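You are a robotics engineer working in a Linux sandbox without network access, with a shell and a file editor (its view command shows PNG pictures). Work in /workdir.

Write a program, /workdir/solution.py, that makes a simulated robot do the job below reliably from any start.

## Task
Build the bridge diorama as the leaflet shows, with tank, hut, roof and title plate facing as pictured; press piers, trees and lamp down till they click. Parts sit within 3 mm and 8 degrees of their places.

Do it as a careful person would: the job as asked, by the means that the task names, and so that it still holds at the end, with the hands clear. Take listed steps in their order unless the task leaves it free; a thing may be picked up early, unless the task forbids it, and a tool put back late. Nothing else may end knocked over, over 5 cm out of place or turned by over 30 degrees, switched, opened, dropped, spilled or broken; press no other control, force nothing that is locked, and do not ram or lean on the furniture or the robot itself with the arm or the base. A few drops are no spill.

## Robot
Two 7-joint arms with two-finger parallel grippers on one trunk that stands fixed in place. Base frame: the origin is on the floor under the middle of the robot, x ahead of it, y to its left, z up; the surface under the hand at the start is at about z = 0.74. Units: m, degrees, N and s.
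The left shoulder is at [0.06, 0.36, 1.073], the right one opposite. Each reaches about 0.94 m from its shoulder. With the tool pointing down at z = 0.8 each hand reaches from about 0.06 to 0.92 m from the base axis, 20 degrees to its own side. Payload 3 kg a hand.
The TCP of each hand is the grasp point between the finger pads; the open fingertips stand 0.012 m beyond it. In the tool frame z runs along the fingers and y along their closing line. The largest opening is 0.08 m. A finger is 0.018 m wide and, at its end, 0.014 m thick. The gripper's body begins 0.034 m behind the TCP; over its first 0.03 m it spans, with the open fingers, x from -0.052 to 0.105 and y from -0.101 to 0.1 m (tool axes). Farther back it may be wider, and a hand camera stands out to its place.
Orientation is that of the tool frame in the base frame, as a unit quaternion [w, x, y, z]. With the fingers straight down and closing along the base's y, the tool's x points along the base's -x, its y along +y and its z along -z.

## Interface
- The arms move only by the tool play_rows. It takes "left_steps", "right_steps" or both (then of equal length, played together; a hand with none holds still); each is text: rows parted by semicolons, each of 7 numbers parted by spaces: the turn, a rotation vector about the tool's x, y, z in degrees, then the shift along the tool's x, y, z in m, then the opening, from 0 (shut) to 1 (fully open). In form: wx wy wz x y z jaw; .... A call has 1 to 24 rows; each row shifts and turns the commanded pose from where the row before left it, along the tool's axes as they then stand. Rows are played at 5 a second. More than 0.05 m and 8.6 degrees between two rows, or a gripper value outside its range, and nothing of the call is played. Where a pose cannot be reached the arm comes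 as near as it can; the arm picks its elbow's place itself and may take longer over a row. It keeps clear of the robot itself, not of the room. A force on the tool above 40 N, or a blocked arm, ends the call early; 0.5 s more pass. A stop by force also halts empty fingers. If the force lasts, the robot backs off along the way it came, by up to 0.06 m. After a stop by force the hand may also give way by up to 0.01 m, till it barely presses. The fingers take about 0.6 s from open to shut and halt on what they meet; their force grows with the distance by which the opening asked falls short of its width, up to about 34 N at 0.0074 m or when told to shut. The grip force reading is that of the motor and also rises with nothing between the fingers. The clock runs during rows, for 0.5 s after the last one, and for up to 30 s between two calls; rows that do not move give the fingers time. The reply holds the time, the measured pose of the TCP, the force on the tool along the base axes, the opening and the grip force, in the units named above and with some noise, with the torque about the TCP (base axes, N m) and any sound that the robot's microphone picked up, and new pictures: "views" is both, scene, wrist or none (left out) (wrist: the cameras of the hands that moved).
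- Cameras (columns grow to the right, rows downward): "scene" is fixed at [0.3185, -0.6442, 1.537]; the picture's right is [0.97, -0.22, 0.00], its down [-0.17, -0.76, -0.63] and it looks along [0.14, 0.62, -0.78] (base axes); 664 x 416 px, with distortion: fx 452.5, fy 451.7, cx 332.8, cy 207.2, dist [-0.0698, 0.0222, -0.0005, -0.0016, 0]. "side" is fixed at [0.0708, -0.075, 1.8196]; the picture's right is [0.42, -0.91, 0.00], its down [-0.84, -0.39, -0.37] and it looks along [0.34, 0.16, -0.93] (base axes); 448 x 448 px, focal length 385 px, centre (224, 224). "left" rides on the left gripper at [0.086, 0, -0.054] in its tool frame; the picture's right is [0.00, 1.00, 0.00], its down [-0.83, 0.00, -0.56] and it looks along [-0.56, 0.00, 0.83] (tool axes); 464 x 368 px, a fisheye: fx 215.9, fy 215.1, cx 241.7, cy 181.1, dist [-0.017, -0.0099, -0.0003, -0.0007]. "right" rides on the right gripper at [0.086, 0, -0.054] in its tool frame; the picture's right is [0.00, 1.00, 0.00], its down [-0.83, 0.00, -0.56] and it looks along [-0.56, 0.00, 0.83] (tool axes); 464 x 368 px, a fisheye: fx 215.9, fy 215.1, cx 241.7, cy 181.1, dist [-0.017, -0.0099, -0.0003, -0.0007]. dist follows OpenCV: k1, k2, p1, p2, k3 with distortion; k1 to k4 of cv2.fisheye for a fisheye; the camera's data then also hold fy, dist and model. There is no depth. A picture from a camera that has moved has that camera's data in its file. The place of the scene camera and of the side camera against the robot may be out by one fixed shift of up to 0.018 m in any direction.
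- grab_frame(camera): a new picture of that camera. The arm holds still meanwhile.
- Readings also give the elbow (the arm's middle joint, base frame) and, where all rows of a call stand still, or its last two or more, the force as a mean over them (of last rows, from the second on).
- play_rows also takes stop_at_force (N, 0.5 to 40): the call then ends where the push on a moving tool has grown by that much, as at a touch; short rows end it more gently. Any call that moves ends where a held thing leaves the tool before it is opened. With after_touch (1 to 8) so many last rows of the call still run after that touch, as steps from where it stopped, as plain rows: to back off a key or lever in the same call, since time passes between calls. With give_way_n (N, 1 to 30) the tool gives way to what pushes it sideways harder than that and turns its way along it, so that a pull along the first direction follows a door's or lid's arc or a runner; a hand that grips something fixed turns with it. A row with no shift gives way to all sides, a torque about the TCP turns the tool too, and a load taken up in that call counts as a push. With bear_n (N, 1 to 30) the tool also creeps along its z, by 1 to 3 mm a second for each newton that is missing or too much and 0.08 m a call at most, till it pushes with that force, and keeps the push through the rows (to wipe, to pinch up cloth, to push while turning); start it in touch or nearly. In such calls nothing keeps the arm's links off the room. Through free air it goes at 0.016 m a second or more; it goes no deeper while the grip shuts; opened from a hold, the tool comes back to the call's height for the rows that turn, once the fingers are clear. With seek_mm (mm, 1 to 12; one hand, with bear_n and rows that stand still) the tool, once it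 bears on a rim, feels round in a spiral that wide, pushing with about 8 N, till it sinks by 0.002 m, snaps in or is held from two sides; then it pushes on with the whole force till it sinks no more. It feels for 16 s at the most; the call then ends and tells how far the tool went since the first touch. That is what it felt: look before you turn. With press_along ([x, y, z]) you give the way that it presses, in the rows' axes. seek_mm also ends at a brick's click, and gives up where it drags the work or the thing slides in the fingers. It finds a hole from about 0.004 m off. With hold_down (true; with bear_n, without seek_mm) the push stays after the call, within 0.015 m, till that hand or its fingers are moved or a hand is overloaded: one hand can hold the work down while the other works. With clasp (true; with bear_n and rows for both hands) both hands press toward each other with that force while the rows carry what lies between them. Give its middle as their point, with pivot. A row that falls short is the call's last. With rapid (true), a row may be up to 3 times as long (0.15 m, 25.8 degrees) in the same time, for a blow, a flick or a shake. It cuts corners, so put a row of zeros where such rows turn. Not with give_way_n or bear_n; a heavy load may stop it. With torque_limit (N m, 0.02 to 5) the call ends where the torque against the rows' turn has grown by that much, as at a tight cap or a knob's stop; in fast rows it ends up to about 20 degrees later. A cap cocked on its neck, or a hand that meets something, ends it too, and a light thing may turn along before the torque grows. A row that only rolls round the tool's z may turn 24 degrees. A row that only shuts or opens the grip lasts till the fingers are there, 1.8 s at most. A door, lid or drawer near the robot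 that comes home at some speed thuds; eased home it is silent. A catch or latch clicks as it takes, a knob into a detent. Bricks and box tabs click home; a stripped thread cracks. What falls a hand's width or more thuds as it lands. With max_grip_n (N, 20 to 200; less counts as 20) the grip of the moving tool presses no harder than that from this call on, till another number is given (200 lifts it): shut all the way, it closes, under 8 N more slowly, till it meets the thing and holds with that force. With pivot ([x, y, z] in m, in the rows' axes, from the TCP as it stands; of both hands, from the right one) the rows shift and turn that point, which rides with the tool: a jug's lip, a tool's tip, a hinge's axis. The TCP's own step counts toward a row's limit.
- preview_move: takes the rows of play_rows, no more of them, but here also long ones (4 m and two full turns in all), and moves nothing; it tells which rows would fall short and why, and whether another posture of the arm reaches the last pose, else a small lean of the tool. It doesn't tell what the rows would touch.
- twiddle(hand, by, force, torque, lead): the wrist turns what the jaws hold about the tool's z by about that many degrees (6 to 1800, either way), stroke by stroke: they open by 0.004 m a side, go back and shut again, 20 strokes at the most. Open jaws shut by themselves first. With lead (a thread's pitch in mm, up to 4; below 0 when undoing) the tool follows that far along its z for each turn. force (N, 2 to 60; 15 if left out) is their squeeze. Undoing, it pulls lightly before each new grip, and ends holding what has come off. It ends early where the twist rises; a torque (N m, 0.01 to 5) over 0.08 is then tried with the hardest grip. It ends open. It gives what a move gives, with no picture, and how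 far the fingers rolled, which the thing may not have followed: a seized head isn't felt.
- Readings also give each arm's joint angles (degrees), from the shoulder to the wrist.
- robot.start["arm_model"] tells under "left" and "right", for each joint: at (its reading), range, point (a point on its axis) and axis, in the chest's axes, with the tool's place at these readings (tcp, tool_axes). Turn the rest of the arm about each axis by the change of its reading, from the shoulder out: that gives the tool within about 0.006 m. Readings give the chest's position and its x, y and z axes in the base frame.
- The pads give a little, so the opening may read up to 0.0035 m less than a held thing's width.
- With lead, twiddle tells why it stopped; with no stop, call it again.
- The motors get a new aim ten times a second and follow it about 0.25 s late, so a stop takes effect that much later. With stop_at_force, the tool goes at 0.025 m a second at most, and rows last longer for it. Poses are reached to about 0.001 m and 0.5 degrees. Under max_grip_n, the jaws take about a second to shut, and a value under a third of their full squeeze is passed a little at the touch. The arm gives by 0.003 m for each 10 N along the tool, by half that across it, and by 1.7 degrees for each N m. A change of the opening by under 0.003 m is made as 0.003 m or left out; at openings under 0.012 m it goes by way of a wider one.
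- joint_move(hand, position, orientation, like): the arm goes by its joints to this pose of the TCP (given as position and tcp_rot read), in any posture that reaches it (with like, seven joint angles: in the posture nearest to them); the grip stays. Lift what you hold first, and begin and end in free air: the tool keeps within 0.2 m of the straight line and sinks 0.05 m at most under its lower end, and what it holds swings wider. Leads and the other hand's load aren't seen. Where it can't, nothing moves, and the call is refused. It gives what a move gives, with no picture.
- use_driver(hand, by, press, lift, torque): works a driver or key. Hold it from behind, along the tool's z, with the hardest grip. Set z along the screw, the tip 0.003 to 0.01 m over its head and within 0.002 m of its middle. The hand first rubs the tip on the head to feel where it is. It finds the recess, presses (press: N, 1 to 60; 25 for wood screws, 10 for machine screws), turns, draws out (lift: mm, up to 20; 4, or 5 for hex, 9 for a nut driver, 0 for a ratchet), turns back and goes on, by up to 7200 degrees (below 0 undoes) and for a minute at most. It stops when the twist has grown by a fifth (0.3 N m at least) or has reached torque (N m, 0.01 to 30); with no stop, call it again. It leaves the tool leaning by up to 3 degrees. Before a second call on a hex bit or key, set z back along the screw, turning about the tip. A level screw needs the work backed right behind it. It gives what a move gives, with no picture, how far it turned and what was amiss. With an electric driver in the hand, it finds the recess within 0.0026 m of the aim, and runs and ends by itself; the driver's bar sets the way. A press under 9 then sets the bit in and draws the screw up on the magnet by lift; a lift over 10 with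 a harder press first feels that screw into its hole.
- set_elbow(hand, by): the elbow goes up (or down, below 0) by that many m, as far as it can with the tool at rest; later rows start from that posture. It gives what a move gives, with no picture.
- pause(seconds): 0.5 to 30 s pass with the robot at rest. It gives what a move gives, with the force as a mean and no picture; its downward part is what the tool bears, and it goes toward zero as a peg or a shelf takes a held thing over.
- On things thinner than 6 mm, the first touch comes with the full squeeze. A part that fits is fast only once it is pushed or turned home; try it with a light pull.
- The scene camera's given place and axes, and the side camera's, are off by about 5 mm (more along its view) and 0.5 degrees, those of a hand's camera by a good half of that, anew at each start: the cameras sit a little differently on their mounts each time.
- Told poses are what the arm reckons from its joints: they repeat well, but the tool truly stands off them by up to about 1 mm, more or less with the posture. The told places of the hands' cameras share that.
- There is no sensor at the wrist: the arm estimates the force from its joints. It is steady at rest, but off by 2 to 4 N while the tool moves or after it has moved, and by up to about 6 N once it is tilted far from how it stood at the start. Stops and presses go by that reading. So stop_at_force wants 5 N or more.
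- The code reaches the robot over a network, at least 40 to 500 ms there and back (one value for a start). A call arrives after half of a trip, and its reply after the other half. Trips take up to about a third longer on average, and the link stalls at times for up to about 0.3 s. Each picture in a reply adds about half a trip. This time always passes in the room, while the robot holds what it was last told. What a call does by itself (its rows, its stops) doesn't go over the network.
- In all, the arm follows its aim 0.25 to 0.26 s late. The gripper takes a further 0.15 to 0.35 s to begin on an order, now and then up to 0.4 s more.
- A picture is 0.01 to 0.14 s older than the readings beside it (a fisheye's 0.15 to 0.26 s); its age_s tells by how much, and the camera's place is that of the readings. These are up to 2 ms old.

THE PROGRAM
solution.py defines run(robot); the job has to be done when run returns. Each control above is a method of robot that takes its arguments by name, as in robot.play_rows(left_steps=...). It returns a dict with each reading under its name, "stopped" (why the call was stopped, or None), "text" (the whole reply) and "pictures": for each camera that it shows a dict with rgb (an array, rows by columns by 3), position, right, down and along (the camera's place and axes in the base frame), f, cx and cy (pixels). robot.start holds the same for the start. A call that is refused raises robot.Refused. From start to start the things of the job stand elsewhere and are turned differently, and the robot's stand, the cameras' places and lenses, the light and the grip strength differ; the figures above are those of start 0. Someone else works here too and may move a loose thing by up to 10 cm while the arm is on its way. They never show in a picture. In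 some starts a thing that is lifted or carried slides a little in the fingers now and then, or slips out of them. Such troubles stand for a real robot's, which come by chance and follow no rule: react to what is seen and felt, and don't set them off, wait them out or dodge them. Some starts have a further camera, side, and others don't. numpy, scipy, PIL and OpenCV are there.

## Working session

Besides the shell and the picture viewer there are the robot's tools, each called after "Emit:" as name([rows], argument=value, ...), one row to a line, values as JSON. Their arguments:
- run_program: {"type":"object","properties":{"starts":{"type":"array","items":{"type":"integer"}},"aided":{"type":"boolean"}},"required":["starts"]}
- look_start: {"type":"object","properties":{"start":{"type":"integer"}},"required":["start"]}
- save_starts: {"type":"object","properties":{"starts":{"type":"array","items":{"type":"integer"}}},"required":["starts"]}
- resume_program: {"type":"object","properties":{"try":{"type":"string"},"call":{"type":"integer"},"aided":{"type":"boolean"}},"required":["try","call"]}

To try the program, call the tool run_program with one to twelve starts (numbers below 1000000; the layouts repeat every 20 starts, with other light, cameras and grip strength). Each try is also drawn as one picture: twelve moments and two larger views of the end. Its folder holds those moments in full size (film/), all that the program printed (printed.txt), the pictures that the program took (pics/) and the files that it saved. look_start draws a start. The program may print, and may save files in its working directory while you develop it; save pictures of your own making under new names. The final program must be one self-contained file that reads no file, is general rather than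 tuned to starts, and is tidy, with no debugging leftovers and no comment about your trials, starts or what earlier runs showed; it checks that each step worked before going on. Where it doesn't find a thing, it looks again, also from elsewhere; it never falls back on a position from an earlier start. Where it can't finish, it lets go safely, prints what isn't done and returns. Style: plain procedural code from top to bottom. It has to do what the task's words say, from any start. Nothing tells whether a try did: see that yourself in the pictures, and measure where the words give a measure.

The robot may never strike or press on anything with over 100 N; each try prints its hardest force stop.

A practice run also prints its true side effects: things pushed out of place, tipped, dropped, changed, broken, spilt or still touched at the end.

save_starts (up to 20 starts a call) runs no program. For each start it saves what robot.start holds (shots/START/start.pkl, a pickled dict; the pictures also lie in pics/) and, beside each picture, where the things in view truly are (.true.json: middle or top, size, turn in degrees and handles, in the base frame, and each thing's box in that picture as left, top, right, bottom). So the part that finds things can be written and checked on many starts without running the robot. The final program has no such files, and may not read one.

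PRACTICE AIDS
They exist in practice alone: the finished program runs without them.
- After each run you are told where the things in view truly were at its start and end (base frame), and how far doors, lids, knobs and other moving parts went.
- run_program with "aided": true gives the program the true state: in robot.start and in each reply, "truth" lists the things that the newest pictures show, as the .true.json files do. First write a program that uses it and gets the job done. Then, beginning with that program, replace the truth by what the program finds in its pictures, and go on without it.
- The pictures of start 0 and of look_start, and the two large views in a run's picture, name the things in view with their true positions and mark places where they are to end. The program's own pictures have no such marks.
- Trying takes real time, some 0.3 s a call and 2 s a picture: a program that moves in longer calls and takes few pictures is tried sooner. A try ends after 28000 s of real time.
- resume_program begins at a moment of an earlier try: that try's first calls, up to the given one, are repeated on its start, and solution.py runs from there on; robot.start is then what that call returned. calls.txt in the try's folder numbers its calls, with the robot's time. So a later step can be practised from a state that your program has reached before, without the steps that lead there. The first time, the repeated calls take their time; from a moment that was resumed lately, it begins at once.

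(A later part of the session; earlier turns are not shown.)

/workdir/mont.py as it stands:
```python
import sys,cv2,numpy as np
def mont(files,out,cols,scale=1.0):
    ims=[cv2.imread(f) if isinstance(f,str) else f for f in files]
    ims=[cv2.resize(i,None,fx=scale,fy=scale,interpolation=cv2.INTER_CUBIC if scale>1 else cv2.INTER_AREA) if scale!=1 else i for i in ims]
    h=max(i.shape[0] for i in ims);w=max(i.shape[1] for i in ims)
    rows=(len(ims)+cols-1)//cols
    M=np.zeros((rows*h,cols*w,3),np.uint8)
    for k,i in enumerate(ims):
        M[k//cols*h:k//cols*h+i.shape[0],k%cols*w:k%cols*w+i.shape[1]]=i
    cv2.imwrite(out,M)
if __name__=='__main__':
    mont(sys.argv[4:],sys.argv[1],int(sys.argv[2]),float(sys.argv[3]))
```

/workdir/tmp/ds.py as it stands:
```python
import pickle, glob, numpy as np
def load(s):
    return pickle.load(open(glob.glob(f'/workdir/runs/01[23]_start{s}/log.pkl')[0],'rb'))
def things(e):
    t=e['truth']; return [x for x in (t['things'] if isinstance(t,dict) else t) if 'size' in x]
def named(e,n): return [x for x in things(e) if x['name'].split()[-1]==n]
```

```bash
cd /workdir; cat src/00_head.py src/10_geometry.py src/20_models.py
```

```text
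"""Builds the bridge diorama with two arms and their hand cameras."""
import math
from functools import lru_cache
from itertools import product
from types import SimpleNamespace as Record

import cv2
import numpy as np
from scipy import ndimage
from scipy.spatial import ConvexHull, cKDTree
from scipy.spatial.transform import Rotation

MM = 0.001
FAR = 9.0
TABLE = 0.74
HANDS = ("left", "right")
SIDE = {"left": 1, "right": -1}
DOWN = np.diag([-1.0, 1.0, -1.0, 1.0])

world = Record()
arms = {}


class Trouble(Exception):
    """A step did not go as planned."""

# ---------------------------------------------------------------- geometry

def unit(v):
    v = np.asarray(v, float)
    return v / np.linalg.norm(v, axis=-1, keepdims=True)


def frame(position=(0, 0, 0), axes=np.eye(3)):
    T = np.eye(4)
    T[:3, :3], T[:3, 3] = axes, position
    return T


def shift(x=0, y=0, z=0):
    """A translation, given in mm."""
    return frame(np.array([x, y, z]) * MM)


def turn(axis, degrees):
    vector = np.eye(3)["xyz".index(axis)] * math.radians(degrees)
    return frame(axes=cv2.Rodrigues(vector)[0])


def twist(v):
    """The small motion with shift v[:3] and rotation vector v[3:]."""
    return frame(v[:3], cv2.Rodrigues(np.array(v[3:6], float))[0])


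def inv(T):
    return frame(-T[:3, :3].T @ T[:3, 3], T[:3, :3].T)


def apply(T, points):
    return np.asarray(points) @ T[:3, :3].T + T[:3, 3]


def rotvec(T):
    return Rotation.from_matrix(T[..., :3, :3]).as_rotvec()


def apart(A, B):
    """Distance in mm and angle in degrees between two poses."""
    D = inv(A) @ B
    return np.linalg.norm(D[:3, 3]) / MM, math.degrees(np.linalg.norm(rotvec(D)))


def on_table(x, y, yaw=0):
    return frame((x, y, TABLE)) @ turn("z", yaw)


def box(x0, x1, y0, y1, z0, z1):
    return [(x, y, z) for x in (x0, x1) for y in (y0, y1) for z in (z0, z1)]


def prism(axis, start, end, outline):
    """A convex outline drawn out along one axis."""
    return [np.insert(corner, "xyz".index(axis), at) for at in (start, end)
            for corner in np.array(outline, float)]


def lathe(outline, x=0, y=0, sides=16):
    """A convex outline of (radius, height) turned about an upright axis."""
    return [(x + r * math.cos(a), y + r * math.sin(a), z) for r, z in outline
            for a in np.arange(sides) * 2 * math.pi / sides]


def make_shape(solids, spacing=4):
    """Planes, edges and surface points of a union of convex (material, corners in mm)."""
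    planes, first, edges, corners, skin = [], [], [], [], []
    for _, points in solids:
        points = np.array(points, float) * MM
        hull = ConvexHull(points)
        alike = np.abs(hull.equations[:, None] - hull.equations).max(2) < 1e-5
        kept, face = np.unique(alike.argmax(1), return_inverse=True)
        face, known = face + len(planes), sum(map(len, corners))
        for i, triangle in enumerate(hull.simplices):
            edges += [(*(np.delete(triangle, j) + known), face[i], face[other])
                      for j, other in enumerate(hull.neighbors[i]) if face[i] < face[other]]
            a, b, c = points[triangle]
            n = int(np.ptp(points[triangle], axis=0).max() / (spacing * MM)) + 2
            s, t = np.tril_indices(n + 1)
            skin.append(a + np.outer(s - t, b - a) / n + np.outer(t, c - a) / n)
        first.append(len(planes))
        planes += list(hull.equations[kept])
        corners.append(points)
    skin = np.concatenate(skin)
    skin = skin[np.unique(np.round(skin / (0.7 * spacing * MM)), axis=0, return_index=True)[1]]
    planes, vertices = np.array(planes), np.concatenate(corners)
    owner = np.repeat(np.arange(len(first)), np.diff(first + [len(planes)]))
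    materials = [solids[i][0].split()[0 if up > 0.9 else -1] for i, up in zip(owner, planes[:, 2])]
    return Record(normals=planes[:, :3], offsets=planes[:, 3], first=np.array(first), owner=owner,
                  edges=np.array(edges), vertices=vertices, solids=corners, skin=skin,
                  materials=np.array([MATERIALS.index(name) for name in materials]),
                  middle=(vertices.min(0) + vertices.max(0)) / 2,
                  radius=np.linalg.norm(np.ptp(vertices, axis=0)) / 2)


def outside(shape, points):
    """How far each point lies outside each solid of a shape, at least."""
    return np.maximum.reduceat(points @ shape.normals.T + shape.offsets, shape.first, axis=1)


def cast(shape, origin, directions):
    """Range and face of the first hit of each ray on a shape; FAR and -1 for a miss."""
    slope = directions @ shape.normals.T
    slope[np.abs(slope) < 1e-9] = 1e-9
    crossing = -(shape.normals @ origin + shape.offsets) / slope
    entries = np.where(slope < 0, crossing, -FAR)
    enter = np.maximum.reduceat(entries, shape.first, axis=1)
    leave = np.minimum.reduceat(np.where(slope > 0, crossing, FAR), shape.first, axis=1)
    enter = np.where((enter < leave) & (enter > 0), enter, FAR)
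    face = np.where(shape.owner == enter.argmin(1)[:, None], entries, -FAR).argmax(1)
    return enter.min(1), np.where(enter.min(1) < FAR, face, -1)

# ---------------------------------------------------------------- the kit

# Warmth, greenness and log brightness against the table; spread of hue and of brightness.
COLOURS = {
    "table": (0.0, 0.0, 0.0, 0.0, 0.25),
    "plinth": (0.115, -0.017, -1.4, 0.008, 0.3),
    "soil": (0.093, 0.017, -1.0, 0.006, 0.3),
    "water": (-0.185, 0.046, -0.6, 0.008, 0.35),
    "grass": (0.126, 0.152, -0.55, 0.012, 0.3),
    "road": (0.155, 0.022, -0.35, 0.002, 0.3),
    "stone": (0.042, 0.01, -0.45, 0.002, 0.45),
    "lug": (0.042, 0.01, -0.7, 0.002, 0.45),
    "peg": (0.045, 0.02, -0.2, 0.012, 0.4),
    "wood": (0.198, 0.004, -0.65, 0.003, 0.35),
    "steel": (0.3, -0.112, -1.0, 0.004, 0.35),
    "olive": (0.089, 0.076, -1.05, 0.015, 0.35),
    "barrel": (0.07, 0.062, -0.65, 0.008, 0.3),
    "brass": (0.335, 0.072, -0.65, 0.006, 0.4),
    "wall": (0.067, 0.017, -0.65, 0.003, 0.55),
    "door": (-0.2, -0.021, -1.3, 0.006, 0.35),
    "glass": (-0.035, 0.003, -1.4, 0.008, 0.3),
    "tile": (0.33, -0.12, -0.8, 0.004, 0.35),
    "iron": (-0.005, 0.0, -1.35, 0.003, 0.22),
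    "glow": (0.13, 0.035, -0.2, 0.006, 0.3),
    "bark": (0.128, -0.006, -1.35, 0.005, 0.35),
    "leaves": (0.077, 0.204, -1.0, 0.008, 0.35),
    "paper": (0.025, 0.01, -0.2, 0.005, 0.3),
    "ink": (0.06, 0.05, -1.1, 0.08, 0.2),
    "robot": (0.004, 0.006, -0.8, 0.003, 0.6),
}
MATERIALS = list(COLOURS)
PALETTE = np.array(list(COLOURS.values()), np.float32)
BOTH = (-1, 1)
PEGS = {"lamp": [(102, -46)], "tree": [(-108, -56), (-122, 58)]}


def fence(material, x, y, half_x, half_y, wall, z0, z1):
    """Four walls round a rectangle."""
    return ([(material, box(x + s * half_x, x + s * (half_x + wall), y - half_y - wall, y + half_y + wall, z0, z1))
             for s in BOTH] +
            [(material, box(x - half_x - wall, x + half_x + wall, y + s * half_y, y + s * (half_y + wall), z0, z1))
             for s in BOTH])


def strut(x0, x1):
    return prism("y", -2, 2, [(x0 - 1.5, 5), (x0 + 1.5, 5), (x1 + 1.5, 31), (x1 - 1.5, 31)])


def printed(outline):
    """A picture on the leaflet's leaning face, given across it and up it."""
    return "ink", [(u, v / 2 - 96.5 - proud, v * 0.866) for u, v in outline for proud in (-1, 0.3)]


SOLIDS = {
    "leaflet": [("paper", prism("x", -210, 210, [(-96.5, 0), (56.5, 265), (60, 265), (96.5, 0)])),
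                printed([(38, 10), (165, 10), (165, 78), (38, 78)]),
                printed([(-160, 30), (-67, 11), (-45, 43), (-58, 55), (-139, 71)])],
    "base": [("plinth", box(-162, 162, -88, 88, 0, 11)), ("water", box(-76, 76, -84, 84, 11, 12.3))]
    + [("grass on soil", box(76 * s, 158 * s, 28 * t, 84 * t, 11, 41.5)) for s in BOTH for t in BOTH]
    + [("road on soil", box(76 * s, 158 * s, -28, 28, 11, 41.5)) for s in BOTH]
    + fence("stone", -40, 0, 10.4, 44.4, 3.2, 12, 18) + fence("stone", 40, 0, 10.4, 44.4, 3.2, 12, 18)
    + fence("plinth", 0, -72, 38, 7.2, 3, 12, 16.3)
    + [("stone", box(106, 134, 43, 71, 41, 46.4))]
    + [("peg", lathe([(3, 41), (3, 49), (2, 51)], x, y, 8)) for x, y in PEGS["lamp"] + PEGS["tree"]],
    "pier": [("stone", box(-10, 10, -44, 44, 0, 20))]
    + [("lug", box(-10, 10, a * s, b * s, 20, 26)) for s in BOTH for a, b in ((28.6, 31.6), (40.6, 44))],
    "deck": [("wood", box(-75, 75, -28, 28, 0, 8))] + [("wood", box(-75, 75, 25.3 * s, 28 * s, 8, 10.6)) for s in BOTH],
    "truss": [("steel", box(-75, 75, -4, 4, 0, 7)), ("steel", box(-52, 52, -2.5, 2.5, 29.2, 33.7))]
    + [("steel", strut(a * s, b * s)) for s in BOTH for a, b in ((73.5, 49), (24.5, 49), (24.5, 0))],
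    "tank": [("olive", [(x, y * s, z) for s in BOTH for x, y, z in (
                 (-55, 23.6, 0), (23.7, 23.6, 0), (-66.4, 25, 13.6), (-64.3, 25, 19), (29.6, 25, 15.6),
                 (16.6, 25, 19), (37, 17.5, 13.8))]),
             ("olive", [(x, y * s, z) for s in BOTH for x, y, z in (
                 (-38, 13.6, 18), (-23, 19.4, 18), (-5.5, 18, 18), (5, 5, 18),
                 (-34, 12.6, 32.2), (-21, 16.2, 32.2), (-3.4, 15.2, 32.2), (6, 5.4, 32.2))]),
             ("barrel", box(0, 67, -1.05, 1.05, 26.7, 28.8))],
    "plate": [("brass", prism("x", -38, 38, [(7, 0), (-7, 0), (-7, 6), (-2, 18.7), (7, 18.7)]))],
    "hut": fence("wall", 0, 0, 15, 15, 3, 0, 34)
    + [("door", box(-12, -1, -18.1, -17, 0, 26)), ("glass", box(4, 13, -18.1, -17, 14, 25))]
    + [("glass", box(17 * s, 18.1 * s, -7, 7, 14, 25)) for s in BOTH],
    "roof": [("tile", prism("x", -21, 21, [(-22.2, 7), (22.2, 7), (22.2, 10), (0, 23.2), (-22.2, 10)])),
             ("tile", box(-14.5, 14.5, -14.5, 14.5, 0, 7))],
    "tree": [("bark", lathe([(12, 0), (12, 3)])), ("bark", lathe([(6.2, 3), (6.2, 10), (3.6, 14.5)], sides=8)),
             ("bark", lathe([(3.6, 14.5), (3.6, 21)], sides=8)),
             ("leaves", lathe([(8.3, 21), (13.2, 27), (14, 35), (14, 53), (11.9, 63), (8.7, 71), (2.4, 79)], sides=12))],
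    "lamp": [("iron", lathe([(10, 0), (10, 3)])), ("iron", lathe([(7, 3), (7, 15), (2.8, 19)], sides=12)),
             ("iron", lathe([(2.8, 19), (1.95, 52)], sides=8)), ("glow", lathe([(2.9, 52), (5.1, 62)], sides=12)),
             ("iron", lathe([(7.2, 62), (7.2, 62.6), (0.3, 67)], sides=12))],
    "finger": [("robot", box(-10.5, 10.5, -1, 16, -9, 13.5)), ("robot", box(-13, 13, 4, 28, -50, -6))],
}
SHAPES = {kind: make_shape(solids, {"leaflet": 10, "base": 5}.get(kind, 3)) for kind, solids in SOLIDS.items()}

# The materials that a thing is recognised by.
LOOKS = {"base": "grass road water soil", "leaflet": "ink", "deck": "wood", "tank": "olive barrel", "roof": "tile",
         "truss": "steel", "plate": "brass", "tree": "leaves bark", "hut": "wall door glass",
         "pier": "stone lug", "lamp": "iron glow"}
FIXTURES = ("base", "leaflet")
UPRIGHT = np.eye(4)
SIDES = [turn("x", 90), turn("x", -90), turn("y", 90), turn("y", -90), turn("x", 180)]
# The ways that a thing usually rests on the table, and those that it may fall into.
USUAL_RESTS = {"pier": [UPRIGHT, turn("y", 90)], "tree": [UPRIGHT, turn("y", 88)], "lamp": [UPRIGHT, turn("y", 92.7)]}
ODD_RESTS = {"pier": [turn("x", 90), turn("x", 180)], "deck": [turn("x", 90), turn("x", 180)],
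             "truss": [turn("x", 93), turn("x", 180)], "tank": SIDES[:2] + [turn("x", 180)], "hut": SIDES,
             "plate": SIDES + [turn("x", 111)], "roof": [turn("x", 149), turn("y", 90)]}
```

```bash
cd /workdir; cat src/30_camera.py src/32_fit.py
```

```text
# ---------------------------------------------------------------- pictures

def told_camera(picture):
    axes = np.array([picture["right"], picture["down"], picture["along"]]).T
    return frame(picture["position"], Rotation.from_matrix(axes).as_matrix())


def make_view(hand, picture):
    """A hand camera's picture with the tool pose that it was taken from."""
    tool = told_camera(picture) @ inv(arms[hand].told_mount)
    tool[:3, 3] = world.reading[hand + "_position"]
    angles = np.linspace(0, 1.5, 600)
    return Record(hand=hand, tool=tool, gap=world.reading[hand + "_finger_gap"] / MM,
                  rgb=cv2.GaussianBlur(picture["rgb"].astype(np.float32), (0, 0), 0.6), angles=angles,
                  radii=angles * np.polyval([*picture["dist"][::-1], 1], angles ** 2),
                  focal=np.array([picture["f"], picture["fy"]]), centre=np.array([picture["cx"], picture["cy"]]))


def camera(view):
    return view.tool @ arms[view.hand].mount


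def to_pixels(view, local):
    """Pixels of points given in the camera's axes."""
    across = np.hypot(local[..., 0], local[..., 1]) + 1e-12
    radius = np.interp(np.arctan2(across, local[..., 2]), view.angles, view.radii)
    return local[..., :2] * (radius / across)[..., None] * view.focal + view.centre


def project(view, points):
    return to_pixels(view, apply(inv(camera(view)), points))


def rays(view, pixels):
    flat = (pixels - view.centre) / view.focal
    radius = np.linalg.norm(flat, axis=-1, keepdims=True) + 1e-12
    angle = np.interp(radius, view.radii, view.angles)
    return np.concatenate([flat / radius * np.sin(angle), np.cos(angle)], -1) @ camera(view)[:3, :3].T


def on_level(view, directions, height=TABLE):
    """Where rays from the camera meet a level plane."""
    eye = camera(view)[:3, 3]
    return eye + unit(directions) * ((height - eye[2]) / np.minimum(unit(directions)[..., 2:], -0.05))


def usable(view, pixels):
    """Whether pixels lie within the lens's circle and above the gripper's body."""
    u, v = pixels[..., 0], pixels[..., 1]
    return ((np.linalg.norm(pixels - view.centre, axis=-1) < 1.02 * view.focal[0]) & (v > 3)
            & (v < view.centre[1] + 0.56 * view.focal[1]) & (u > 3) & (u < view.rgb.shape[1] - 4))


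def sample(image, pixels):
    return cv2.remap(image, pixels.astype(np.float32), None, cv2.INTER_LINEAR)


def tones(view, rgb):
    """Warmth, greenness and log brightness of colours, the table being plain white."""
    red, green, blue = np.moveaxis(rgb / arms[view.hand].white + 0.03, -1, 0)
    total = red + green + blue
    return (red - blue) / total, (2 * green - red - blue) / total / 1.7, np.log(total / 3)


def likeness(tone, material):
    """How much tones look like a material (an index, or one for each), from 0 to 1."""
    warmth, greenness, brightness, hue_spread, brightness_spread = np.moveaxis(PALETTE[material], -1, 0)
    strength = np.hypot(warmth, greenness) + 1e-6
    hue = np.arctan2(greenness, warmth)
    noise = 0.0035 * np.exp(-0.7 * tone[2]) + hue_spread
    along = (tone[0] * np.cos(hue) + tone[1] * np.sin(hue) - strength) / (noise + 0.14 * strength)
    across = (tone[1] * np.cos(hue) - tone[0] * np.sin(hue)) / (noise + 0.03 * strength)
    misfit = along ** 2 + across ** 2 + ((tone[2] - brightness) / brightness_spread) ** 2
    return 1 / (1 + (misfit / 9) ** 3)


def fingers(view):
    return [Record(kind="finger", pose=view.tool @ turn("z", angle) @ shift(y=view.gap / 2)) for angle in (0, 180)]


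def trace(view, pixels, things):
    """Range, material, surface normal and index of the thing (or -1) that each pixel should show."""
    eye, directions = camera(view)[:3, 3], rays(view, pixels)
    reach = np.linalg.norm(on_level(view, directions, TABLE - 2 * MM) - eye, axis=1)
    material, index = np.zeros(len(pixels), int), np.full(len(pixels), -1)
    normal = np.tile([0.0, 0.0, 1.0], (len(pixels), 1))
    for i, thing in enumerate(things):
        shape = SHAPES[thing.kind]
        off_line = np.linalg.norm(np.cross(directions, apply(thing.pose, shape.middle) - eye), axis=1)
        near = np.flatnonzero(off_line < shape.radius)
        if len(near):
            distance, face = cast(shape, apply(inv(thing.pose), eye), directions[near] @ thing.pose[:3, :3])
            first = (distance < reach[near]) & (face >= 0)
            near, face = near[first], face[first]
            reach[near], index[near] = distance[first], i
            material[near] = shape.materials[face]
            normal[near] = shape.normals[face] @ thing.pose[:3, :3].T
    return reach, material, normal, index

# ---------------------------------------------------------------- fitting models to edges

ON_TABLE = np.array([0.02, 0.02, 1e-6, 1e-6, 1e-6, 0.3])


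def scene_for(view, thing):
    """The thing, then the fingers and all else that may hide it or lie behind it."""
    rest = [other_thing for other_thing in world.things if other_thing.name != thing.name]
    return [thing] + fingers(view) + rest


def edge_points(view, thing):
    """Points on the thing's visible edges, their pixels and normals, and the materials on both sides."""
    shape, eye = SHAPES[thing.kind], camera(view)[:3, 3]
    facing = shape.normals @ apply(inv(thing.pose), eye) + shape.offsets > 0
    start, end, left, right = shape.edges.T
    sharp = (shape.normals[left] * shape.normals[right]).sum(1) < 0.65
    shown = (facing[left] != facing[right]) | (facing[left] & sharp)
    start, end = apply(thing.pose, shape.vertices[start[shown]]), apply(thing.pose, shape.vertices[end[shown]])
    spacing = 2 + 25 * shape.radius
    counts = np.round(np.linalg.norm(project(view, start) - project(view, end), axis=1) / spacing).astype(int)
    edge = np.repeat(np.arange(len(counts)), counts)
    share = (np.arange(len(edge)) - (np.cumsum(counts) - counts)[edge] + 0.5) / counts[edge]
    points = start[edge] + (end - start)[edge] * share[:, None]
    pixels = project(view, points)
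    normals = unit(project(view, points + (end - start)[edge] * 1e-3) - pixels)[:, ::-1] * (-1, 1)
    probes = pixels + normals * np.array([0, -0.3, 0.3])[:, None, None]
    reach, material, surface, _ = (np.array(np.split(found, 3)) for found in
                                   trace(view, probes.reshape(-1, 2), scene_for(view, thing)))
    real = ((material[1] != material[2]) | ((surface[1] * surface[2]).sum(1) < 0.65)
            | (np.abs(reach[1] - reach[2]) > 4 * MM))
    keep = real & usable(view, pixels) & (reach[0] > np.linalg.norm(points - eye, axis=1) - 0.3 * MM)
    return points[keep], pixels[keep], normals[keep], material[1:, keep]


def edge_misfit(view, thing, reach):
    """Edge points, how their pixels follow them, how far off the pictured edges lie and how surely."""
    points, pixels, normals, sides = edge_points(view, thing)
    if not len(points):
        return points, points, np.zeros(0), np.zeros(0)
    steps = np.arange(-2 * reach - 4, 2 * reach + 5) / 2
    lines = pixels[:, None] + normals[:, None] * steps[:, None]
    rgb = 1 + sum(sample(view.rgb, lines + side * normals[:, None, ::-1] * (-1, 1)) for side in (-1, 0, 1)) / 3
    light = (rgb / arms[view.hand].white) ** 1.8
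    change = ndimage.gaussian_filter1d(light / light.mean((1, 2), keepdims=True), 1.2, axis=1, order=1)
    contrast = np.sqrt(change.mean(2) ** 2 + 9 * change.var(2))
    tone = tones(view, rgb)
    before, after = likeness(tone, sides[0][:, None]), likeness(tone, sides[1][:, None])
    fitting = (0.2 + before[:, :-8]) * (0.2 + after[:, 8:]) / 1.44
    reverse = (0.2 + after[:, :-8]) * (0.2 + before[:, 8:]) / 1.44
    fitting = fitting * np.minimum(1, 0.2 + fitting / reverse)
    low, middle, high = contrast[:, 3:-5], contrast[:, 4:-4], contrast[:, 5:-3]
    sure = ((middle >= low) & (middle > high)) * np.sqrt(fitting) * middle ** 2 / (middle ** 2 + 0.033 ** 2)
    best = np.arange(len(points)), (sure * np.exp(-(steps[4:-4] / reach) ** 2)).argmax(1)
    offsets = steps[4:-4][best[1]] + ((high - low) / np.maximum(2 * middle - low - high, 1e-9))[best].clip(-1, 1) / 4
    slopes = np.stack([((project(view, points + axis) - pixels) * normals).sum(1) for axis in np.eye(3) * 1e-5], 1)
    return points, slopes / 1e-5, offsets, sure[best] / (1 + (offsets / (0.35 * reach)) ** 2)


def lever(pivot, points, slopes):
    """How edge pixels follow the shifts and turns of a frame that carries the points."""
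    return np.c_[slopes @ pivot[:3, :3], np.cross(points - pivot[:3, 3], slopes) @ pivot[:3, :3]]


def refine(thing, views, freedom=ON_TABLE, axes=np.eye(3), reaches=(6, 6, 4, 3, 2, 2)):
    """Moves a thing's pose onto its pictured edges; returns the share of edges that are then met."""
    moved, met = np.zeros(6), []
    for reach in reaches:
        pivot = frame(apply(thing.pose, SHAPES[thing.kind].middle), axes)
        stiffness, pull, met = np.diag(freedom ** -2.0), -moved / freedom ** 2, []
        for view in views:
            points, slopes, offsets, weights = edge_misfit(view, thing, reach)
            J = lever(pivot, points, slopes)
            stiffness, pull = stiffness + (J.T * weights) @ J, pull + (J.T * weights) @ offsets
            met += list(weights)
        step = np.linalg.solve(stiffness, pull)
        thing.pose, moved = pivot @ twist(step) @ inv(pivot) @ thing.pose, moved + step
    return sum(met) / max(len(met), 20)


def calibrate(base, views):
    """Fits the base's pose together with the places of the cameras on the hands."""
    freedom = np.r_[ON_TABLE, np.tile(np.repeat([0.004, 0.006], 3), 2)]
    moved = np.zeros(18)
    for reach in (10, 10, 8, 6, 4, 3, 2, 2, 2):
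        stiffness, pull = np.diag(freedom ** -2.0), -moved / freedom ** 2
        for view in views:
            points, slopes, offsets, weights = edge_misfit(view, base, reach)
            by_camera = -lever(camera(view), points, slopes)
            J = np.hstack([lever(base.pose, points, slopes)] + [by_camera * (view.hand == hand) for hand in HANDS])
            stiffness, pull = stiffness + (J.T * weights) @ J, pull + (J.T * weights) @ offsets
        step = np.linalg.solve(stiffness, pull)
        base.pose, moved = base.pose @ twist(step[:6]), moved + step
        for hand, change in zip(HANDS, step[6:].reshape(2, 6)):
            arms[hand].mount = arms[hand].mount @ twist(change)
```

```bash
cd /workdir; cat src/34_find.py; cat dev/off.py
```

```text
# ---------------------------------------------------------------- finding things

def level_grid(x0, x1, y0, y1, cell, height=TABLE):
    x, y = np.mgrid[x0:x1:cell, y0:y1:cell]
    return np.stack([x, y, np.full_like(x, height)], -1)


def square_grid(centre, half, cell):
    half = math.ceil(half / cell) * cell
    return level_grid(centre[0] - half, centre[0] + half + cell / 2, centre[1] - half,
                      centre[1] + half + cell / 2, cell, centre[2])


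def covered(view, things, grid, only=None):
    """The cells of a level grid that things cover in a view; with only, their solids of these materials."""
    mask, eye = np.zeros(grid.shape[:2], np.uint8), camera(view)[:3, 3]
    cell = grid[1, 0, 0] - grid[0, 0, 0]
    for thing in things:
        for (material, _), corners in zip(SOLIDS[thing.kind], SHAPES[thing.kind].solids):
            if only is None or material.split()[0] in only:
                cells = (on_level(view, apply(thing.pose, corners) - eye, grid[0, 0, 2]) - grid[0, 0]) / cell
                cv2.fillConvexPoly(mask, cv2.convexHull((16 * cells[:, 1::-1]).astype(np.int32)), 1, shift=4)
    return mask


def grown(mask, cells):
    return cv2.dilate(mask, cv2.getStructuringElement(cv2.MORPH_ELLIPSE, (2 * cells + 1,) * 2))


def evidence(view, materials, grid, known):
    """How much a grid's cells look like any of the materials, and which are seen past the known things."""
    pixels = project(view, grid)
    seen = usable(view, pixels) & (grown(covered(view, known + fingers(view), grid), 1) == 0)
    tone = tones(view, sample(view.rgb, pixels))
    like = np.max([likeness(tone, MATERIALS.index(name)) for name in materials], axis=0)
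    if "table" not in materials:
        like = like * (1 - likeness(tone, 0))
    return (like * seen).astype(np.float32), seen


def overview(views, materials, grid, known):
    """The evidence of several views together; near views count most."""
    total, weights = 0, 1e-3
    for view in views:
        like, seen = evidence(view, materials, grid, known)
        weight = seen * np.linalg.norm(grid - camera(view)[:3, 3], axis=2) ** -4
        total, weights = total + like * weight, weights + weight
    return (total / weights).astype(np.float32), weights > 1e-2


def balance_white(views):
    """Takes the table's colour in each camera as its white."""
    for hand in HANDS:
        grid = level_grid(0.42, 0.7, -0.55, 0.55, 0.01)
        pixels = [(view, project(view, grid)) for view in views if view.hand == hand]
        colours = np.concatenate([sample(view.rgb, at)[usable(view, at)] for view, at in pixels])
        arms[hand].white = np.median(colours[colours.sum(1) > np.median(colours.sum(1))], axis=0)
        for spread in (0.03, 0.015, 0.01):
            warmth, greenness, brightness = tones(pixels[0][0], colours)
            arms[hand].white = colours[(np.hypot(warmth, greenness) < spread) & (brightness > -0.45)].mean(0)


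def measure_table(views):
    """Finds the table's front and back edges and its left end; walls stand behind and to the left."""
    grid = level_grid(0.1, 1.3, -0.75, 1.1, 0.005)
    bare = overview(views, ["table"], grid, [])[0]
    patches = ndimage.label(ndimage.binary_opening(bare > 0.6, iterations=3))[0]
    top = patches == np.bincount(patches[patches > 0]).argmax()
    world.front, world.back = grid[top.sum(1) > 15, 0, 0][[0, -1]]
    world.right, world.left = grid[0, top.sum(0) > 15, 1][[0, -1]]


def resting(kind, attitude, x, y):
    """The pose of a thing that lies on the table in this attitude, with its middle over x, y."""
    shape = SHAPES[kind]
    middle = apply(attitude, shape.middle)
    return frame((x - middle[0], y - middle[1], TABLE - apply(attitude, shape.vertices)[:, 2].min())) @ attitude


def middle_of(thing):
    return apply(thing.pose, SHAPES[thing.kind].middle)


def clearest(views, point, known, count=3):
    """The nearest views that show a point."""
    def shows(view):
        pixel = project(view, np.array([point]))
        return (usable(view, pixel)[0] and trace(view, pixel, known + fingers(view))[0][0]
                > np.linalg.norm(point - camera(view)[:3, 3]) - 0.02)
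    return sorted(filter(shows, views), key=lambda view: np.linalg.norm(camera(view)[:3, 3] - point))[:count]


def match_outline(kind, rests, views, centre, reach, known):
    """Scores and poses at which a kind's outline matches the pictures near a point, best first."""
    radius, materials = SHAPES[kind].radius, LOOKS[kind].split()
    cell, half = max(1.5 * MM, radius / 45), 1.25 * radius + 10 * MM
    patch, whole = square_grid(centre, half, cell), square_grid(centre, half + reach, cell)
    pictures = [evidence(view, materials, whole, known)[0] for view in views]
    found = []
    for rest in rests:
        scan = []
        for yaw in range(0, 360, 6 if radius > 0.06 else 10):
            thing, total = Record(kind=kind, pose=resting(kind, turn("z", yaw) @ rest, *centre[:2])), 0
            for view, picture in zip(views, pictures):
                inside = covered(view, [thing], patch, materials)
                ring = grown(inside, 4) - grown(inside, 1)
                stencil = inside / (inside.sum() + 1) - ring / (ring.sum() + 1)
                total = total + cv2.matchTemplate(picture, stencil.astype(np.float32), cv2.TM_CCORR) / len(views)
            step = whole[np.unravel_index(total.argmax(), total.shape)] - patch[0, 0]
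            scan.append((total.max(), frame(step) @ thing.pose))
        scores = np.array([score for score, _ in scan])
        found += [scan[i] for i in np.flatnonzero(scores == ndimage.maximum_filter1d(scores, 7, mode="wrap"))[:6]]
    return sorted(found, key=lambda entry: -entry[0])


def agreement(thing, views):
    """How well the pixels on and round a thing show the materials that they should, from 0 to 1."""
    shape = SHAPES[thing.kind]
    points = apply(thing.pose, shape.skin[::len(shape.skin) // 700 + 1])
    likes, materials = [], []
    for view in views:
        pixels = project(view, points) + np.random.default_rng(0).normal(0, 3, (len(points), 2))
        _, material, _, index = trace(view, pixels, scene_for(view, thing))
        like = likeness(tones(view, sample(view.rgb, pixels[None])[0]), material)
        own = usable(view, pixels) & (index <= 0)
        likes, materials = np.r_[likes, like[own]], np.r_[materials, material[own]]
    weights = (np.bincount(materials.astype(int), minlength=1) + 10.0)[materials.astype(int)] ** -0.7
    return (likes * weights).sum() / max(weights.sum(), 2)


def rank(thing, poses, views):
    """Quality and pose of each guess at a thing's pose after fitting it to the views, best first."""
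    ranked = []
    for pose in poses:
        guess = Record(name=thing.name, kind=thing.kind, pose=pose)
        ranked.append((math.sqrt(refine(guess, views) * agreement(guess, views)), guess.pose))
    return sorted(ranked, key=lambda entry: -entry[0])


def search(thing, views, around=None, reach=0.15, odd=False):
    """The ranked guesses at a thing's pose, on the whole table or within reach of a point."""
    kind, known = thing.kind, [other_thing for other_thing in world.things if other_thing is not thing]
    rests = USUAL_RESTS.get(kind, [UPRIGHT]) + odd * ODD_RESTS.get(kind, [])
    size, cell = min(SHAPES[kind].radius, 0.1), 3 * MM
    grid = level_grid(world.front, world.back, world.right, world.left, cell, TABLE + min(size / 3, 0.03))
    like = overview(views, LOOKS[kind].split(), grid, known)[0]
    bare, seen = overview(views, ["table"], grid, known)
    crowd = cv2.GaussianBlur(seen * (1 - bare), (0, 0), size / cell) * (kind not in FIXTURES)
    blobs = cv2.GaussianBlur(like, (0, 0), size / cell / 3) / (crowd + 0.05)
    if around is not None:
        blobs[np.linalg.norm((grid - around)[..., :2], axis=2) > reach] = 0
    matches = []
    for _ in range(8):
        centre = grid[np.unravel_index(blobs.argmax(), blobs.shape)]
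        near = clearest(views, centre, known)
        if near and blobs.max() > 0.4:
            leeway = 0.15 if kind == "leaflet" else 0.7 * size
            for _ in range(1 + (kind in FIXTURES)):
                found = match_outline(kind, rests, near, centre, leeway, known)
                centre = np.r_[middle_of(Record(kind=kind, pose=found[0][1]))[:2], centre[2]]
                leeway = 0.03
            matches.append((found, near))
        blobs[np.linalg.norm(grid - grid[np.unravel_index(blobs.argmax(), blobs.shape)], axis=2) < size] = 0
    best = max([found[0][0] for found, _ in matches], default=0)
    ranked = [entry for found, near in matches for entry in
              rank(thing, [pose for score, pose in found if score > max(0.7 * best, 0.2)], near)]
    return sorted(ranked, key=lambda entry: -entry[0])
# offline harness: exec sources, load dataset views
import sys,glob; sys.path[:0]=['/workdir','/workdir/tmp','/workdir/dev']
for f in sorted(glob.glob('/workdir/src/*.py')): exec(compile(open(f).read(),f,'exec'))
from ds import load,things as tthings,named
from mont import mont
import pickle,time
np.set_printoptions(precision=2,suppress=True,linewidth=200)
KIND={'diorama base':'base','bridge pier':'pier','bridge deck':'deck','bridge truss':'truss','forest green model':'tank','title plate':'plate','model tree':'tree'}
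def kind_of(x):
    n=x['name'].split()[-1]; n={'model':'tank'}.get(n,n)
    if x['name']=='diorama leaflet': return 'leaflet'
    return n if n in SHAPES and n!='leaflet' else None
def true_thing(x):
    k=kind_of(x); c=np.array(x['centre'])
    if x['tilt']>45:
        T=frame(c)@turn('z',x['yaw']+180)@turn('y',x['tilt'])@frame(-SHAPES[k].middle)
        if k=='pier': T[2,3]=TABLE+.010
        if k=='tree': T[2,3]=TABLE+.013
    else: T=on_table(c[0],c[1],x['yaw'])
    return Record(kind=k,name=k,pose=T,hand=None,truth=x)
def true_things(e): return [true_thing(x) for x in tthings(e) if kind_of(x) in SHAPES]
def open_start(s):
    d=load(s); set_up(Record(start=dict(d['start'],pictures=d['pics']))); vs=[]
    for e in d['log']:
        world.reading=e['reading']; v=make_view(e['hand'],e['pic']); v.tag=e['tag']; v.e=e; vs.append(v)
    return vs
def crop(v,tgt,half,n=400):
    p=camera(v)[:3,3]; d=np.array(tgt)-p; L=np.linalg.norm(d); d/=L
    r=unit(np.cross(d,camera(v)[:3,1]*-1)); u=np.cross(d,r)
    g=(np.arange(n)-n/2+.5)/(n/2)*half
    uv=project(v,np.array(tgt)+g[None,:,None]*r+g[:,None,None]*u).astype(np.float32)
    im=cv2.remap(v.rgb[...,::-1].copy(),uv,None,cv2.INTER_CUBIC)
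    im=np.clip(255*(im.clip(0)/255)**.7,0,255).astype(np.uint8)
    def to(P):
        Q=P-p; return np.c_[Q@r,Q@u]/(Q@d)[:,None]*L/half*n/2+n/2-.5
    return im,to
def dots(im,xy,col=(255,0,255),s=2):
    for x,y in np.round(xy).astype(int):
        if 0<=x<im.shape[1] and 0<=y<im.shape[0]: im[y:y+s,x:x+s]=col
GRID=np.stack(np.meshgrid(np.arange(464.),np.arange(368.)),-1)
def whiten(vs):
    for h in HANDS:
        px=[]
        for v in vs:
            if v.hand==h and v.tag=='survey':
                uv=GRID[::4,::4].reshape(-1,2); P=on_level(v,rays(v,uv)); ok=usable(v,uv)&(P[:,0]>.42)&(P[:,0]<.7)&(abs(P[:,1])<.55)
                px.append(v.rgb[::4,::4].reshape(-1,3)[ok])
        px=np.concatenate(px); arms[h].white=np.median(px,0)
        for _ in range(2):
            t=tones(Record(hand=h),px); arms[h].white=px[(np.hypot(t[0],t[1])<.015)&(t[2]>-.4)].mean(0)
def set_world(e):
    world.things=true_things(e)
    for i,t in enumerate(world.things): t.name=t.kind+str(i)
    return world.things
def show(v,t,half=None,n=400):
    sh=SHAPES[t.kind]; im,to=crop(v,apply(t.pose,sh.middle),half or sh.radius*1.1,n)
    P,sl,off,w=edge_misfit(v,t,2)
    if len(P): dots(im,to(P[w>.3]),(255,0,255)); dots(im,to(P[w<=.3]),(0,255,255))
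    return im
```

```bash
cd /workdir; cat src/40_arm.py; cat dev/collect.py
```

```text
# ---------------------------------------------------------------- arm kinematics and clearance

POSTURE_WEIGHTS = np.array([0.3, 0.1, 1.0, 0.0, 0.5, 0.0, 0.0])
HAND_BALLS = np.array([(0, 0, -260, 60), (0, 0, -200, 60), (0, 0, -140, 60), (0, 0, -78, 56),
                       (0, 68, -72, 48), (0, -68, -72, 48), (0, -70, -140, 35),
                       (93, 0, -66, 24)]) * MM


def forward(hand, q):
    """Tool poses, joint places and joint axes for a batch of postures."""
    arm = arms[hand]
    R, t = np.tile(np.eye(3), (len(q), 1, 1)), np.zeros((len(q), 3))
    joints, axes = np.zeros((2, len(q), 7, 3))
    for i in range(7):
        joints[:, i], axes[:, i] = R @ arm.points[i] + t, R @ arm.axes[i]
        K = np.cross(np.eye(3), arm.axes[i])
        angle = (q[:, i] - arm.zero[i])[:, None, None]
        R = R @ (np.eye(3) + np.sin(angle) * K + (1 - np.cos(angle)) * (K @ K))
        t = joints[:, i] - R @ arm.points[i]
    T = np.tile(np.eye(4), (len(q), 1, 1))
    T[:, :3, :3], T[:, :3, 3] = R, t
    return T @ arm.tool, joints, axes


def strain(hand, q):
    """How awkward postures are, and the slope of that."""
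    low, high = arms[hand].limits
    near = np.maximum(0, q - high + 0.4) - np.maximum(0, low + 0.4 - q)
    return (POSTURE_WEIGHTS * q * q + 12 * near * near).sum(-1), 2 * POSTURE_WEIGHTS * q + 24 * near


def inverse(hand, targets, q, rounds=25, ease=0.0):
    """Postures near q that reach the targets, and their strain (infinite where none does)."""
    low, high = arms[hand].limits
    for k in range(rounds):
        T, joints, axes = forward(hand, q)
        error = np.c_[targets[:, :3, 3] - T[:, :3, 3], 0.3 * rotvec(targets @ T.transpose(0, 2, 1))]
        Jt = np.concatenate([np.cross(axes, T[:, None, :3, 3] - joints), 0.3 * axes], 2)
        J = Jt.transpose(0, 2, 1)
        relief = np.clip(-ease * strain(hand, q)[1], -0.1, 0.1)[..., None] * (k < rounds - 6)
        step = relief + Jt @ np.linalg.solve(J @ Jt + 2e-4 * np.eye(6), error[..., None] - J @ relief)
        q = q + step[..., 0] * 0.4 / np.maximum(0.4, np.abs(step).max(1))
        if ease and k < rounds / 3:
            middle = (low[6] + high[6]) / 2
            q[:, 6] = middle + (q[:, 6] - middle + math.pi) % (2 * math.pi) - math.pi
            q[:, :6] = np.clip(q[:, :6], low[:6] + 0.06, high[:6] - 0.06)
        else:
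            q = np.clip(q, low + 0.06, high - 0.06)
    return q, np.where(np.linalg.norm(error, axis=1) < MM, strain(hand, q)[0], np.inf)


def postures(hand, targets):
    """The easiest posture for each target pose, and its strain."""
    targets = np.repeat(np.array(targets), 3, axis=0)
    offset = targets[:, :3, 3] - arms[hand].points[0]
    seeds = np.tile([[0, 0.3, 0, 2.2, roll, 0.7, 0] for roll in (-1, 0, 1)], (len(targets) // 3, 1))
    seeds[:, 0] = -SIDE[hand] * np.arctan2(offset[:, 1], offset[:, 0])
    q, cost = inverse(hand, targets, seeds, rounds=50, ease=0.08)
    best = cost.reshape(-1, 3).argmin(1) + np.arange(0, len(cost), 3)
    return q[best], cost[best]


def arm_balls(hand, q):
    """Centres and radii of balls round the arm: four up to the elbow, five more, then the hand's."""
    T, joints, axes = forward(hand, q)
    shoulder, bend, elbow, wrist = joints[:, [0, 2, 3, 4]].transpose(1, 0, 2)
    links = [shoulder - (0, 0, 0.27), shoulder - (0, 0, 0.14), shoulder, (shoulder + bend) / 2, elbow,
             (2 * elbow + wrist) / 3, (elbow + 2 * wrist) / 3, wrist + 0.05 * axes[:, 5],
             wrist - 0.05 * axes[:, 5]]
    riding = HAND_BALLS[:, :3] @ T[:, :3, :3].transpose(0, 2, 1) + T[:, None, :3, 3]
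    return (np.concatenate([np.stack(links, 1), riding], 1),
            np.r_[0.11, 0.1, 0.11, 0.09, 0.11, 0.1, 0.1, 0.075, 0.075, HAND_BALLS[:, 3]], T)


def other(hand):
    return HANDS[hand == "left"]


def obstacles(without=None):
    """Points on all that stands on the table."""
    return np.concatenate([world.clutter] + [apply(thing.pose, SHAPES[thing.kind].skin) for thing in
                                             world.things if thing is not without and not thing.hand])


def arm_clearance(hand, q, tree, in_transit=False):
    """Least room between the arm and the rest, per posture; in transit also for hand and load."""
    centres, radii, T = arm_balls(hand, q)
    own = np.linalg.norm(centres[:, 9:, None] - centres[:, None, :4], axis=3) - radii[9:, None] - radii[:4]
    if in_transit:
        reach = arms[hand].jaw * 0.04 + 0.011
        extra = [(0, reach, -0.006, 0.024), (0, -reach, -0.006, 0.024)]
        load = arms[hand].load
        if load:
            skin = SHAPES[load.kind].skin
            extra += [(*p, 0.006) for p in apply(inv(load.grasp), skin[::len(skin) // 40])]
        extra = np.array(extra)
        centres = np.concatenate([centres, extra[:, :3] @ T[:, :3, :3].transpose(0, 2, 1) + T[:, None, :3, 3]], 1)
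        radii = np.r_[radii, extra[:, 3]]
    span = slice(4, None if in_transit else 12)
    room = np.minimum(tree.query(centres[:, span], distance_upper_bound=0.2)[0], centres[:, span, 2] - TABLE)
    room = np.minimum(room, WORKSPACE - np.abs(centres[:, span, 1])) - radii[span]
    theirs, their_radii, _ = arm_balls(other(hand), arms[other(hand)].q[None])
    between = np.linalg.norm(centres[:, 4:, None] - theirs, axis=3) - radii[4:, None] - their_radii
    return np.minimum.reduce([room.min(1), between.min((1, 2)) - 0.01, own.min((1, 2)) + 0.02])


# ---------------------------------------------------------------- moving

def tool_pose(hand):
    w, x, y, z = world.reading[hand + "_tcp_rot"]
    return frame(world.reading[hand + "_position"], Rotation.from_quat([x, y, z, w]).as_matrix())


def take_reading(reply):
    world.reading = reply
    for hand in HANDS:
        arms[hand].q = np.radians(reply[hand + "_joint angles"])


def play(hand, rows, **options):
    """Plays rows and follows the commanded pose; returns why the arm stopped early, if it did."""
    arm = arms[hand]
    for i in range(0, len(rows), 24):
        text = ";".join(" ".join(f"{v:.6f}" for v in (*np.degrees(row[3:]), *row[:3], arm.jaw))
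                        for row in rows[i:i + 24])
        take_reading(world.robot.play_rows(**{hand + "_steps": text}, **options))
        world.heard += str(world.reading.get("heard", ""))
        for row in rows[i:i + 24]:
            arm.aim = arm.aim @ twist(row)
        if world.reading["stopped"] or "bear_n" in options:
            arm.aim = tool_pose(hand)
            return world.reading["stopped"]
    return None


def glide(hand, *targets, step=0.03, rest=1, **options):
    """Moves the tool along straight lines through the targets."""
    rows, at = [], arms[hand].aim
    for target in targets:
        way, spin = target[:3, 3] - at[:3, 3], rotvec(inv(at) @ target)
        count = int(max(np.linalg.norm(way) / step, np.linalg.norm(spin) / 0.13)) + 1
        for _ in range(count):
            rows.append(np.r_[at[:3, :3].T @ way, spin] / count)
            at = at @ twist(rows[-1])
    return play(hand, rows + [np.zeros(6)] * rest, **options)


def set_jaws(hand, millimetres):
    arms[hand].jaw = min(1.0, millimetres / 80)
    play(hand, [np.zeros(6)])


def swing(hand, q, target):
    """One move by the joints; a move that the robot refuses is tried in two halves."""
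    arm = arms[hand]
    x, y, z, w = Rotation.from_matrix(target[:3, :3]).as_quat().tolist()
    try:
        take_reading(world.robot.joint_move(hand=hand, position=target[:3, 3].tolist(),
                                            orientation=[w, x, y, z], like=np.degrees(q).tolist()))
    except world.robot.Refused as refusal:
        if np.abs(q - arm.q).max() < 0.4:
            raise Trouble(f"the {hand} arm refuses a move: {refusal}")
        half = (q + arm.q) / 2
        swing(hand, half, forward(hand, half[None])[0][0])
        return swing(hand, q, target)
    world.heard += str(world.reading.get("heard", ""))
    arm.aim = target
    if world.reading["stopped"] or apart(tool_pose(hand), target)[0] > 5:
        arm.aim = tool_pose(hand)
        raise Trouble(f"the {hand} arm was stopped on its way")


def route(hand, goal):
    """Postures that lead the arm to the goal posture with room to spare, or None."""
    start, tree = arms[hand].q, cKDTree(obstacles())
    ends = np.minimum(0.03, 0.7 * arm_clearance(hand, np.array([start, goal]), tree, True) - 0.002)
    low, high = arms[hand].limits

    def free(a, b, room_a, room_b):
        count = int(np.abs(b - a).max() / 0.06) + 3
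        wanted = np.minimum(0.03, np.minimum(room_a + np.linspace(0, 0.004 * count, count),
                                             room_b + np.linspace(0.004 * count, 0, count)) - 0.003)
        return (arm_clearance(hand, np.linspace(a, b, count), tree, True) > wanted).all()

    def raised(q, height):
        lifted, cost = inverse(hand, shift(0, 0, height) @ forward(hand, q[None])[0], q[None])
        leaned = q - np.array([0, 1, 0, 0.3, 0, -0.7, 0]) * height / 450
        return lifted[0] if np.isfinite(cost[0]) else np.clip(leaned, low + 0.06, high - 0.06)

    if free(start, goal, *ends):
        return [goal]
    for height in (50, 100, 170, 250, 350):
        middle = raised((start + goal) / 2, height)
        if free(start, middle, ends[0], FAR) and free(middle, goal, FAR, ends[1]):
            return [middle, goal]
        a, b = raised(start, height), raised(goal, height)
        if free(start, a, ends[0], FAR) and free(b, goal, FAR, ends[1]) and free(a, b, FAR, FAR):
            return [a, b, goal]
    return None


def travel(hand, q, target):
    """Takes the tool to a pose in free air, in the posture q."""
    way = route(hand, q)
    if way is None:
        raise Trouble(f"the {hand} arm has no free way")
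    for via in way[:-1]:
        swing(hand, via, forward(hand, via[None])[0][0])
    swing(hand, q, target)
    arms[hand].parked = False


def park(hand):
    """Folds an arm up on its own side, out of the other's way."""
    if not arms[hand].parked:
        q = np.r_[-0.5, -0.55, 0, 2.3, 0, 1.0, arms[hand].q[6].clip(-2.5, 1.0)]
        travel(hand, q, forward(hand, q[None])[0][0])
        arms[hand].parked = True


def set_up(robot):
    start = robot.start
    world.robot, world.heard, world.things, world.clutter = robot, "", [], np.zeros((1, 3))
    for hand in HANDS:
        model, chest = start["arm_model"][hand], np.array(start["chest position"])
        axes = Rotation.from_matrix(np.array(model["tool_axes"]).T).as_matrix()
        arms[hand] = Record(zero=np.radians(model["at"]), limits=np.radians(model["range"]).T,
                            points=model["point"] + chest, axes=unit(model["axis"]),
                            tool=frame(model["tcp"] + chest, axes), jaw=1.0, load=None, parked=False)
    take_reading(start)
    for hand in HANDS:
        arm, picture = arms[hand], start["pictures"][hand]
        arm.aim = tool_pose(hand)
        arm.mount = arm.told_mount = inv(arm.aim) @ told_camera(picture)
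import pickle
WORKSPACE=0.85
SHAPES={}
def told_camera(picture):
    axes = np.array([picture["right"], picture["down"], picture["along"]]).T
    return frame(picture["position"], Rotation.from_matrix(axes).as_matrix())
LOG=[]; TRUTH={}
def note(t):
    t=t['things'] if isinstance(t,dict) else t
    for x in [x for x in t if 'size' in x]:
        same=[k for k,v in TRUTH.items() if v['name']==x['name']]
        twin=x['name'] in('bridge truss','bridge pier','model tree','blue retail carton')
        k=min(same,key=lambda k:np.linalg.norm(np.subtract(TRUTH[k]['centre'],x['centre']))) if same else None
        if k is None or (twin and len(same)<(2 if 'carton' not in x['name'] else 9) and np.linalg.norm(np.subtract(TRUTH[k]['centre'],x['centre']))>0.02): k=len(TRUTH)
        TRUTH[k]=x
    pts=[]
    for x in TRUTH.values():
        s=np.array(x['size'])*500; z0,z1=np.array(x['foot_top_z'])*1000-740
        if x['tilt']>45: s[:2]=s.max()
        sol=box(-s[0],s[0],-s[1],s[1],z0,z1)
        if x['name']=='diorama leaflet': sol=prism('x',-210,210,[(-97,0),(57,265),(97,265),(97,0)])
        key=str(np.round(sol).tolist())
        if key not in SHAPES: SHAPES[key]=make_shape([(0,sol)],12)
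        pts.append(apply(on_table(*x['centre'][:2],x['yaw']),SHAPES[key].skin))
    world.clutter=np.concatenate(pts)
def snap(hand,tag):
    r=world.robot.grab_frame(camera=hand); note(r['truth'])
    LOG.append(dict(tag=tag,hand=hand,pic=r['pictures'][hand],reading={k:v for k,v in world.reading.items() if k not in('pictures','truth','text','arm_model')},truth=r['truth']))
def look_pose(target,az,off,dist):
    R=turn('z',az+180)@turn('y',26-off)@DOWN
    eye=np.array(target)+dist*apply(turn('z',az)@turn('y',off),[0,0,1])
    return frame(eye-R[:3,:3]@[0.086,0,-0.054],R[:3,:3])
def look(hand,target,azs,offs,dist,tag):
    Ts=[look_pose(target,a,o,dist) for a in azs for o in offs]
    q,c=postures(hand,Ts); room=arm_clearance(hand,q,cKDTree(obstacles()),True)
    c=np.where(room>0.02,c+0.5*np.abs(q-arms[hand].q).max(1),np.inf); i=c.argmin()
    if not np.isfinite(c[i]): print('no look',tag); return None
    try: travel(hand,q[i],Ts[i])
    except Trouble as e: print(tag,e); return None
    play(hand,[np.zeros(6)]); snap(hand,tag); return list(product(azs,offs))[i][0]
def find(n): return [x for x in TRUTH.values() if x['name'].split()[-1]==n]
def run(robot):
    set_up(robot); note(robot.start['truth'])
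    for hand in HANDS: glide(hand,shift(0,0,max(0,1050-arms[hand].aim[2,3]*1000))@arms[hand].aim)
    for hand in HANDS:
        park(other(hand))
        for x,y,pitch in((.42,.42,-30),(.70,.42,-10),(.70,.1,-10),(.42,.1,-30)):
            T=frame((x,y*SIDE[hand],1.06))@turn('y',-pitch)@DOWN; q,c=postures(hand,[T]); travel(hand,q[0],T); play(hand,[np.zeros(6)]); snap(hand,'survey')
    for hand in HANDS[::-1]:
        park(other(hand)); B=find('base')[0]
        for az in(60,150,210,300): look(hand,B['centre'],[az-20,az,az+20],[15,26,35],0.25,'base')
        if hand=='right':
            L=find('leaflet')[0]; look(hand,L['centre'],[L['yaw']-90+d for d in(-10,0,10)],[35,45,55],0.24,'leaflet')
        for n in('pier','deck','truss') if hand=='left' else('model','hut','roof','plate','tree','lamp'):
            for i in range(len(find(n))):
                az=look(hand,find(n)[i]['centre'],range(0,360,30),[26,35],0.16,n)
                if n in('model','hut','roof','plate') and az is not None: look(hand,find(n)[i]['centre'],[az+d for d in(-100,-70,70,100)],[55 if n!='model' else 65],0.16,n)
    pickle.dump(dict(log=LOG,start={k:v for k,v in robot.start.items() if k!='pictures'},pics={h:{k:v for k,v in robot.start['pictures'][h].items() if k!='rgb'} for h in HANDS}),open('log.pkl','wb'))
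```

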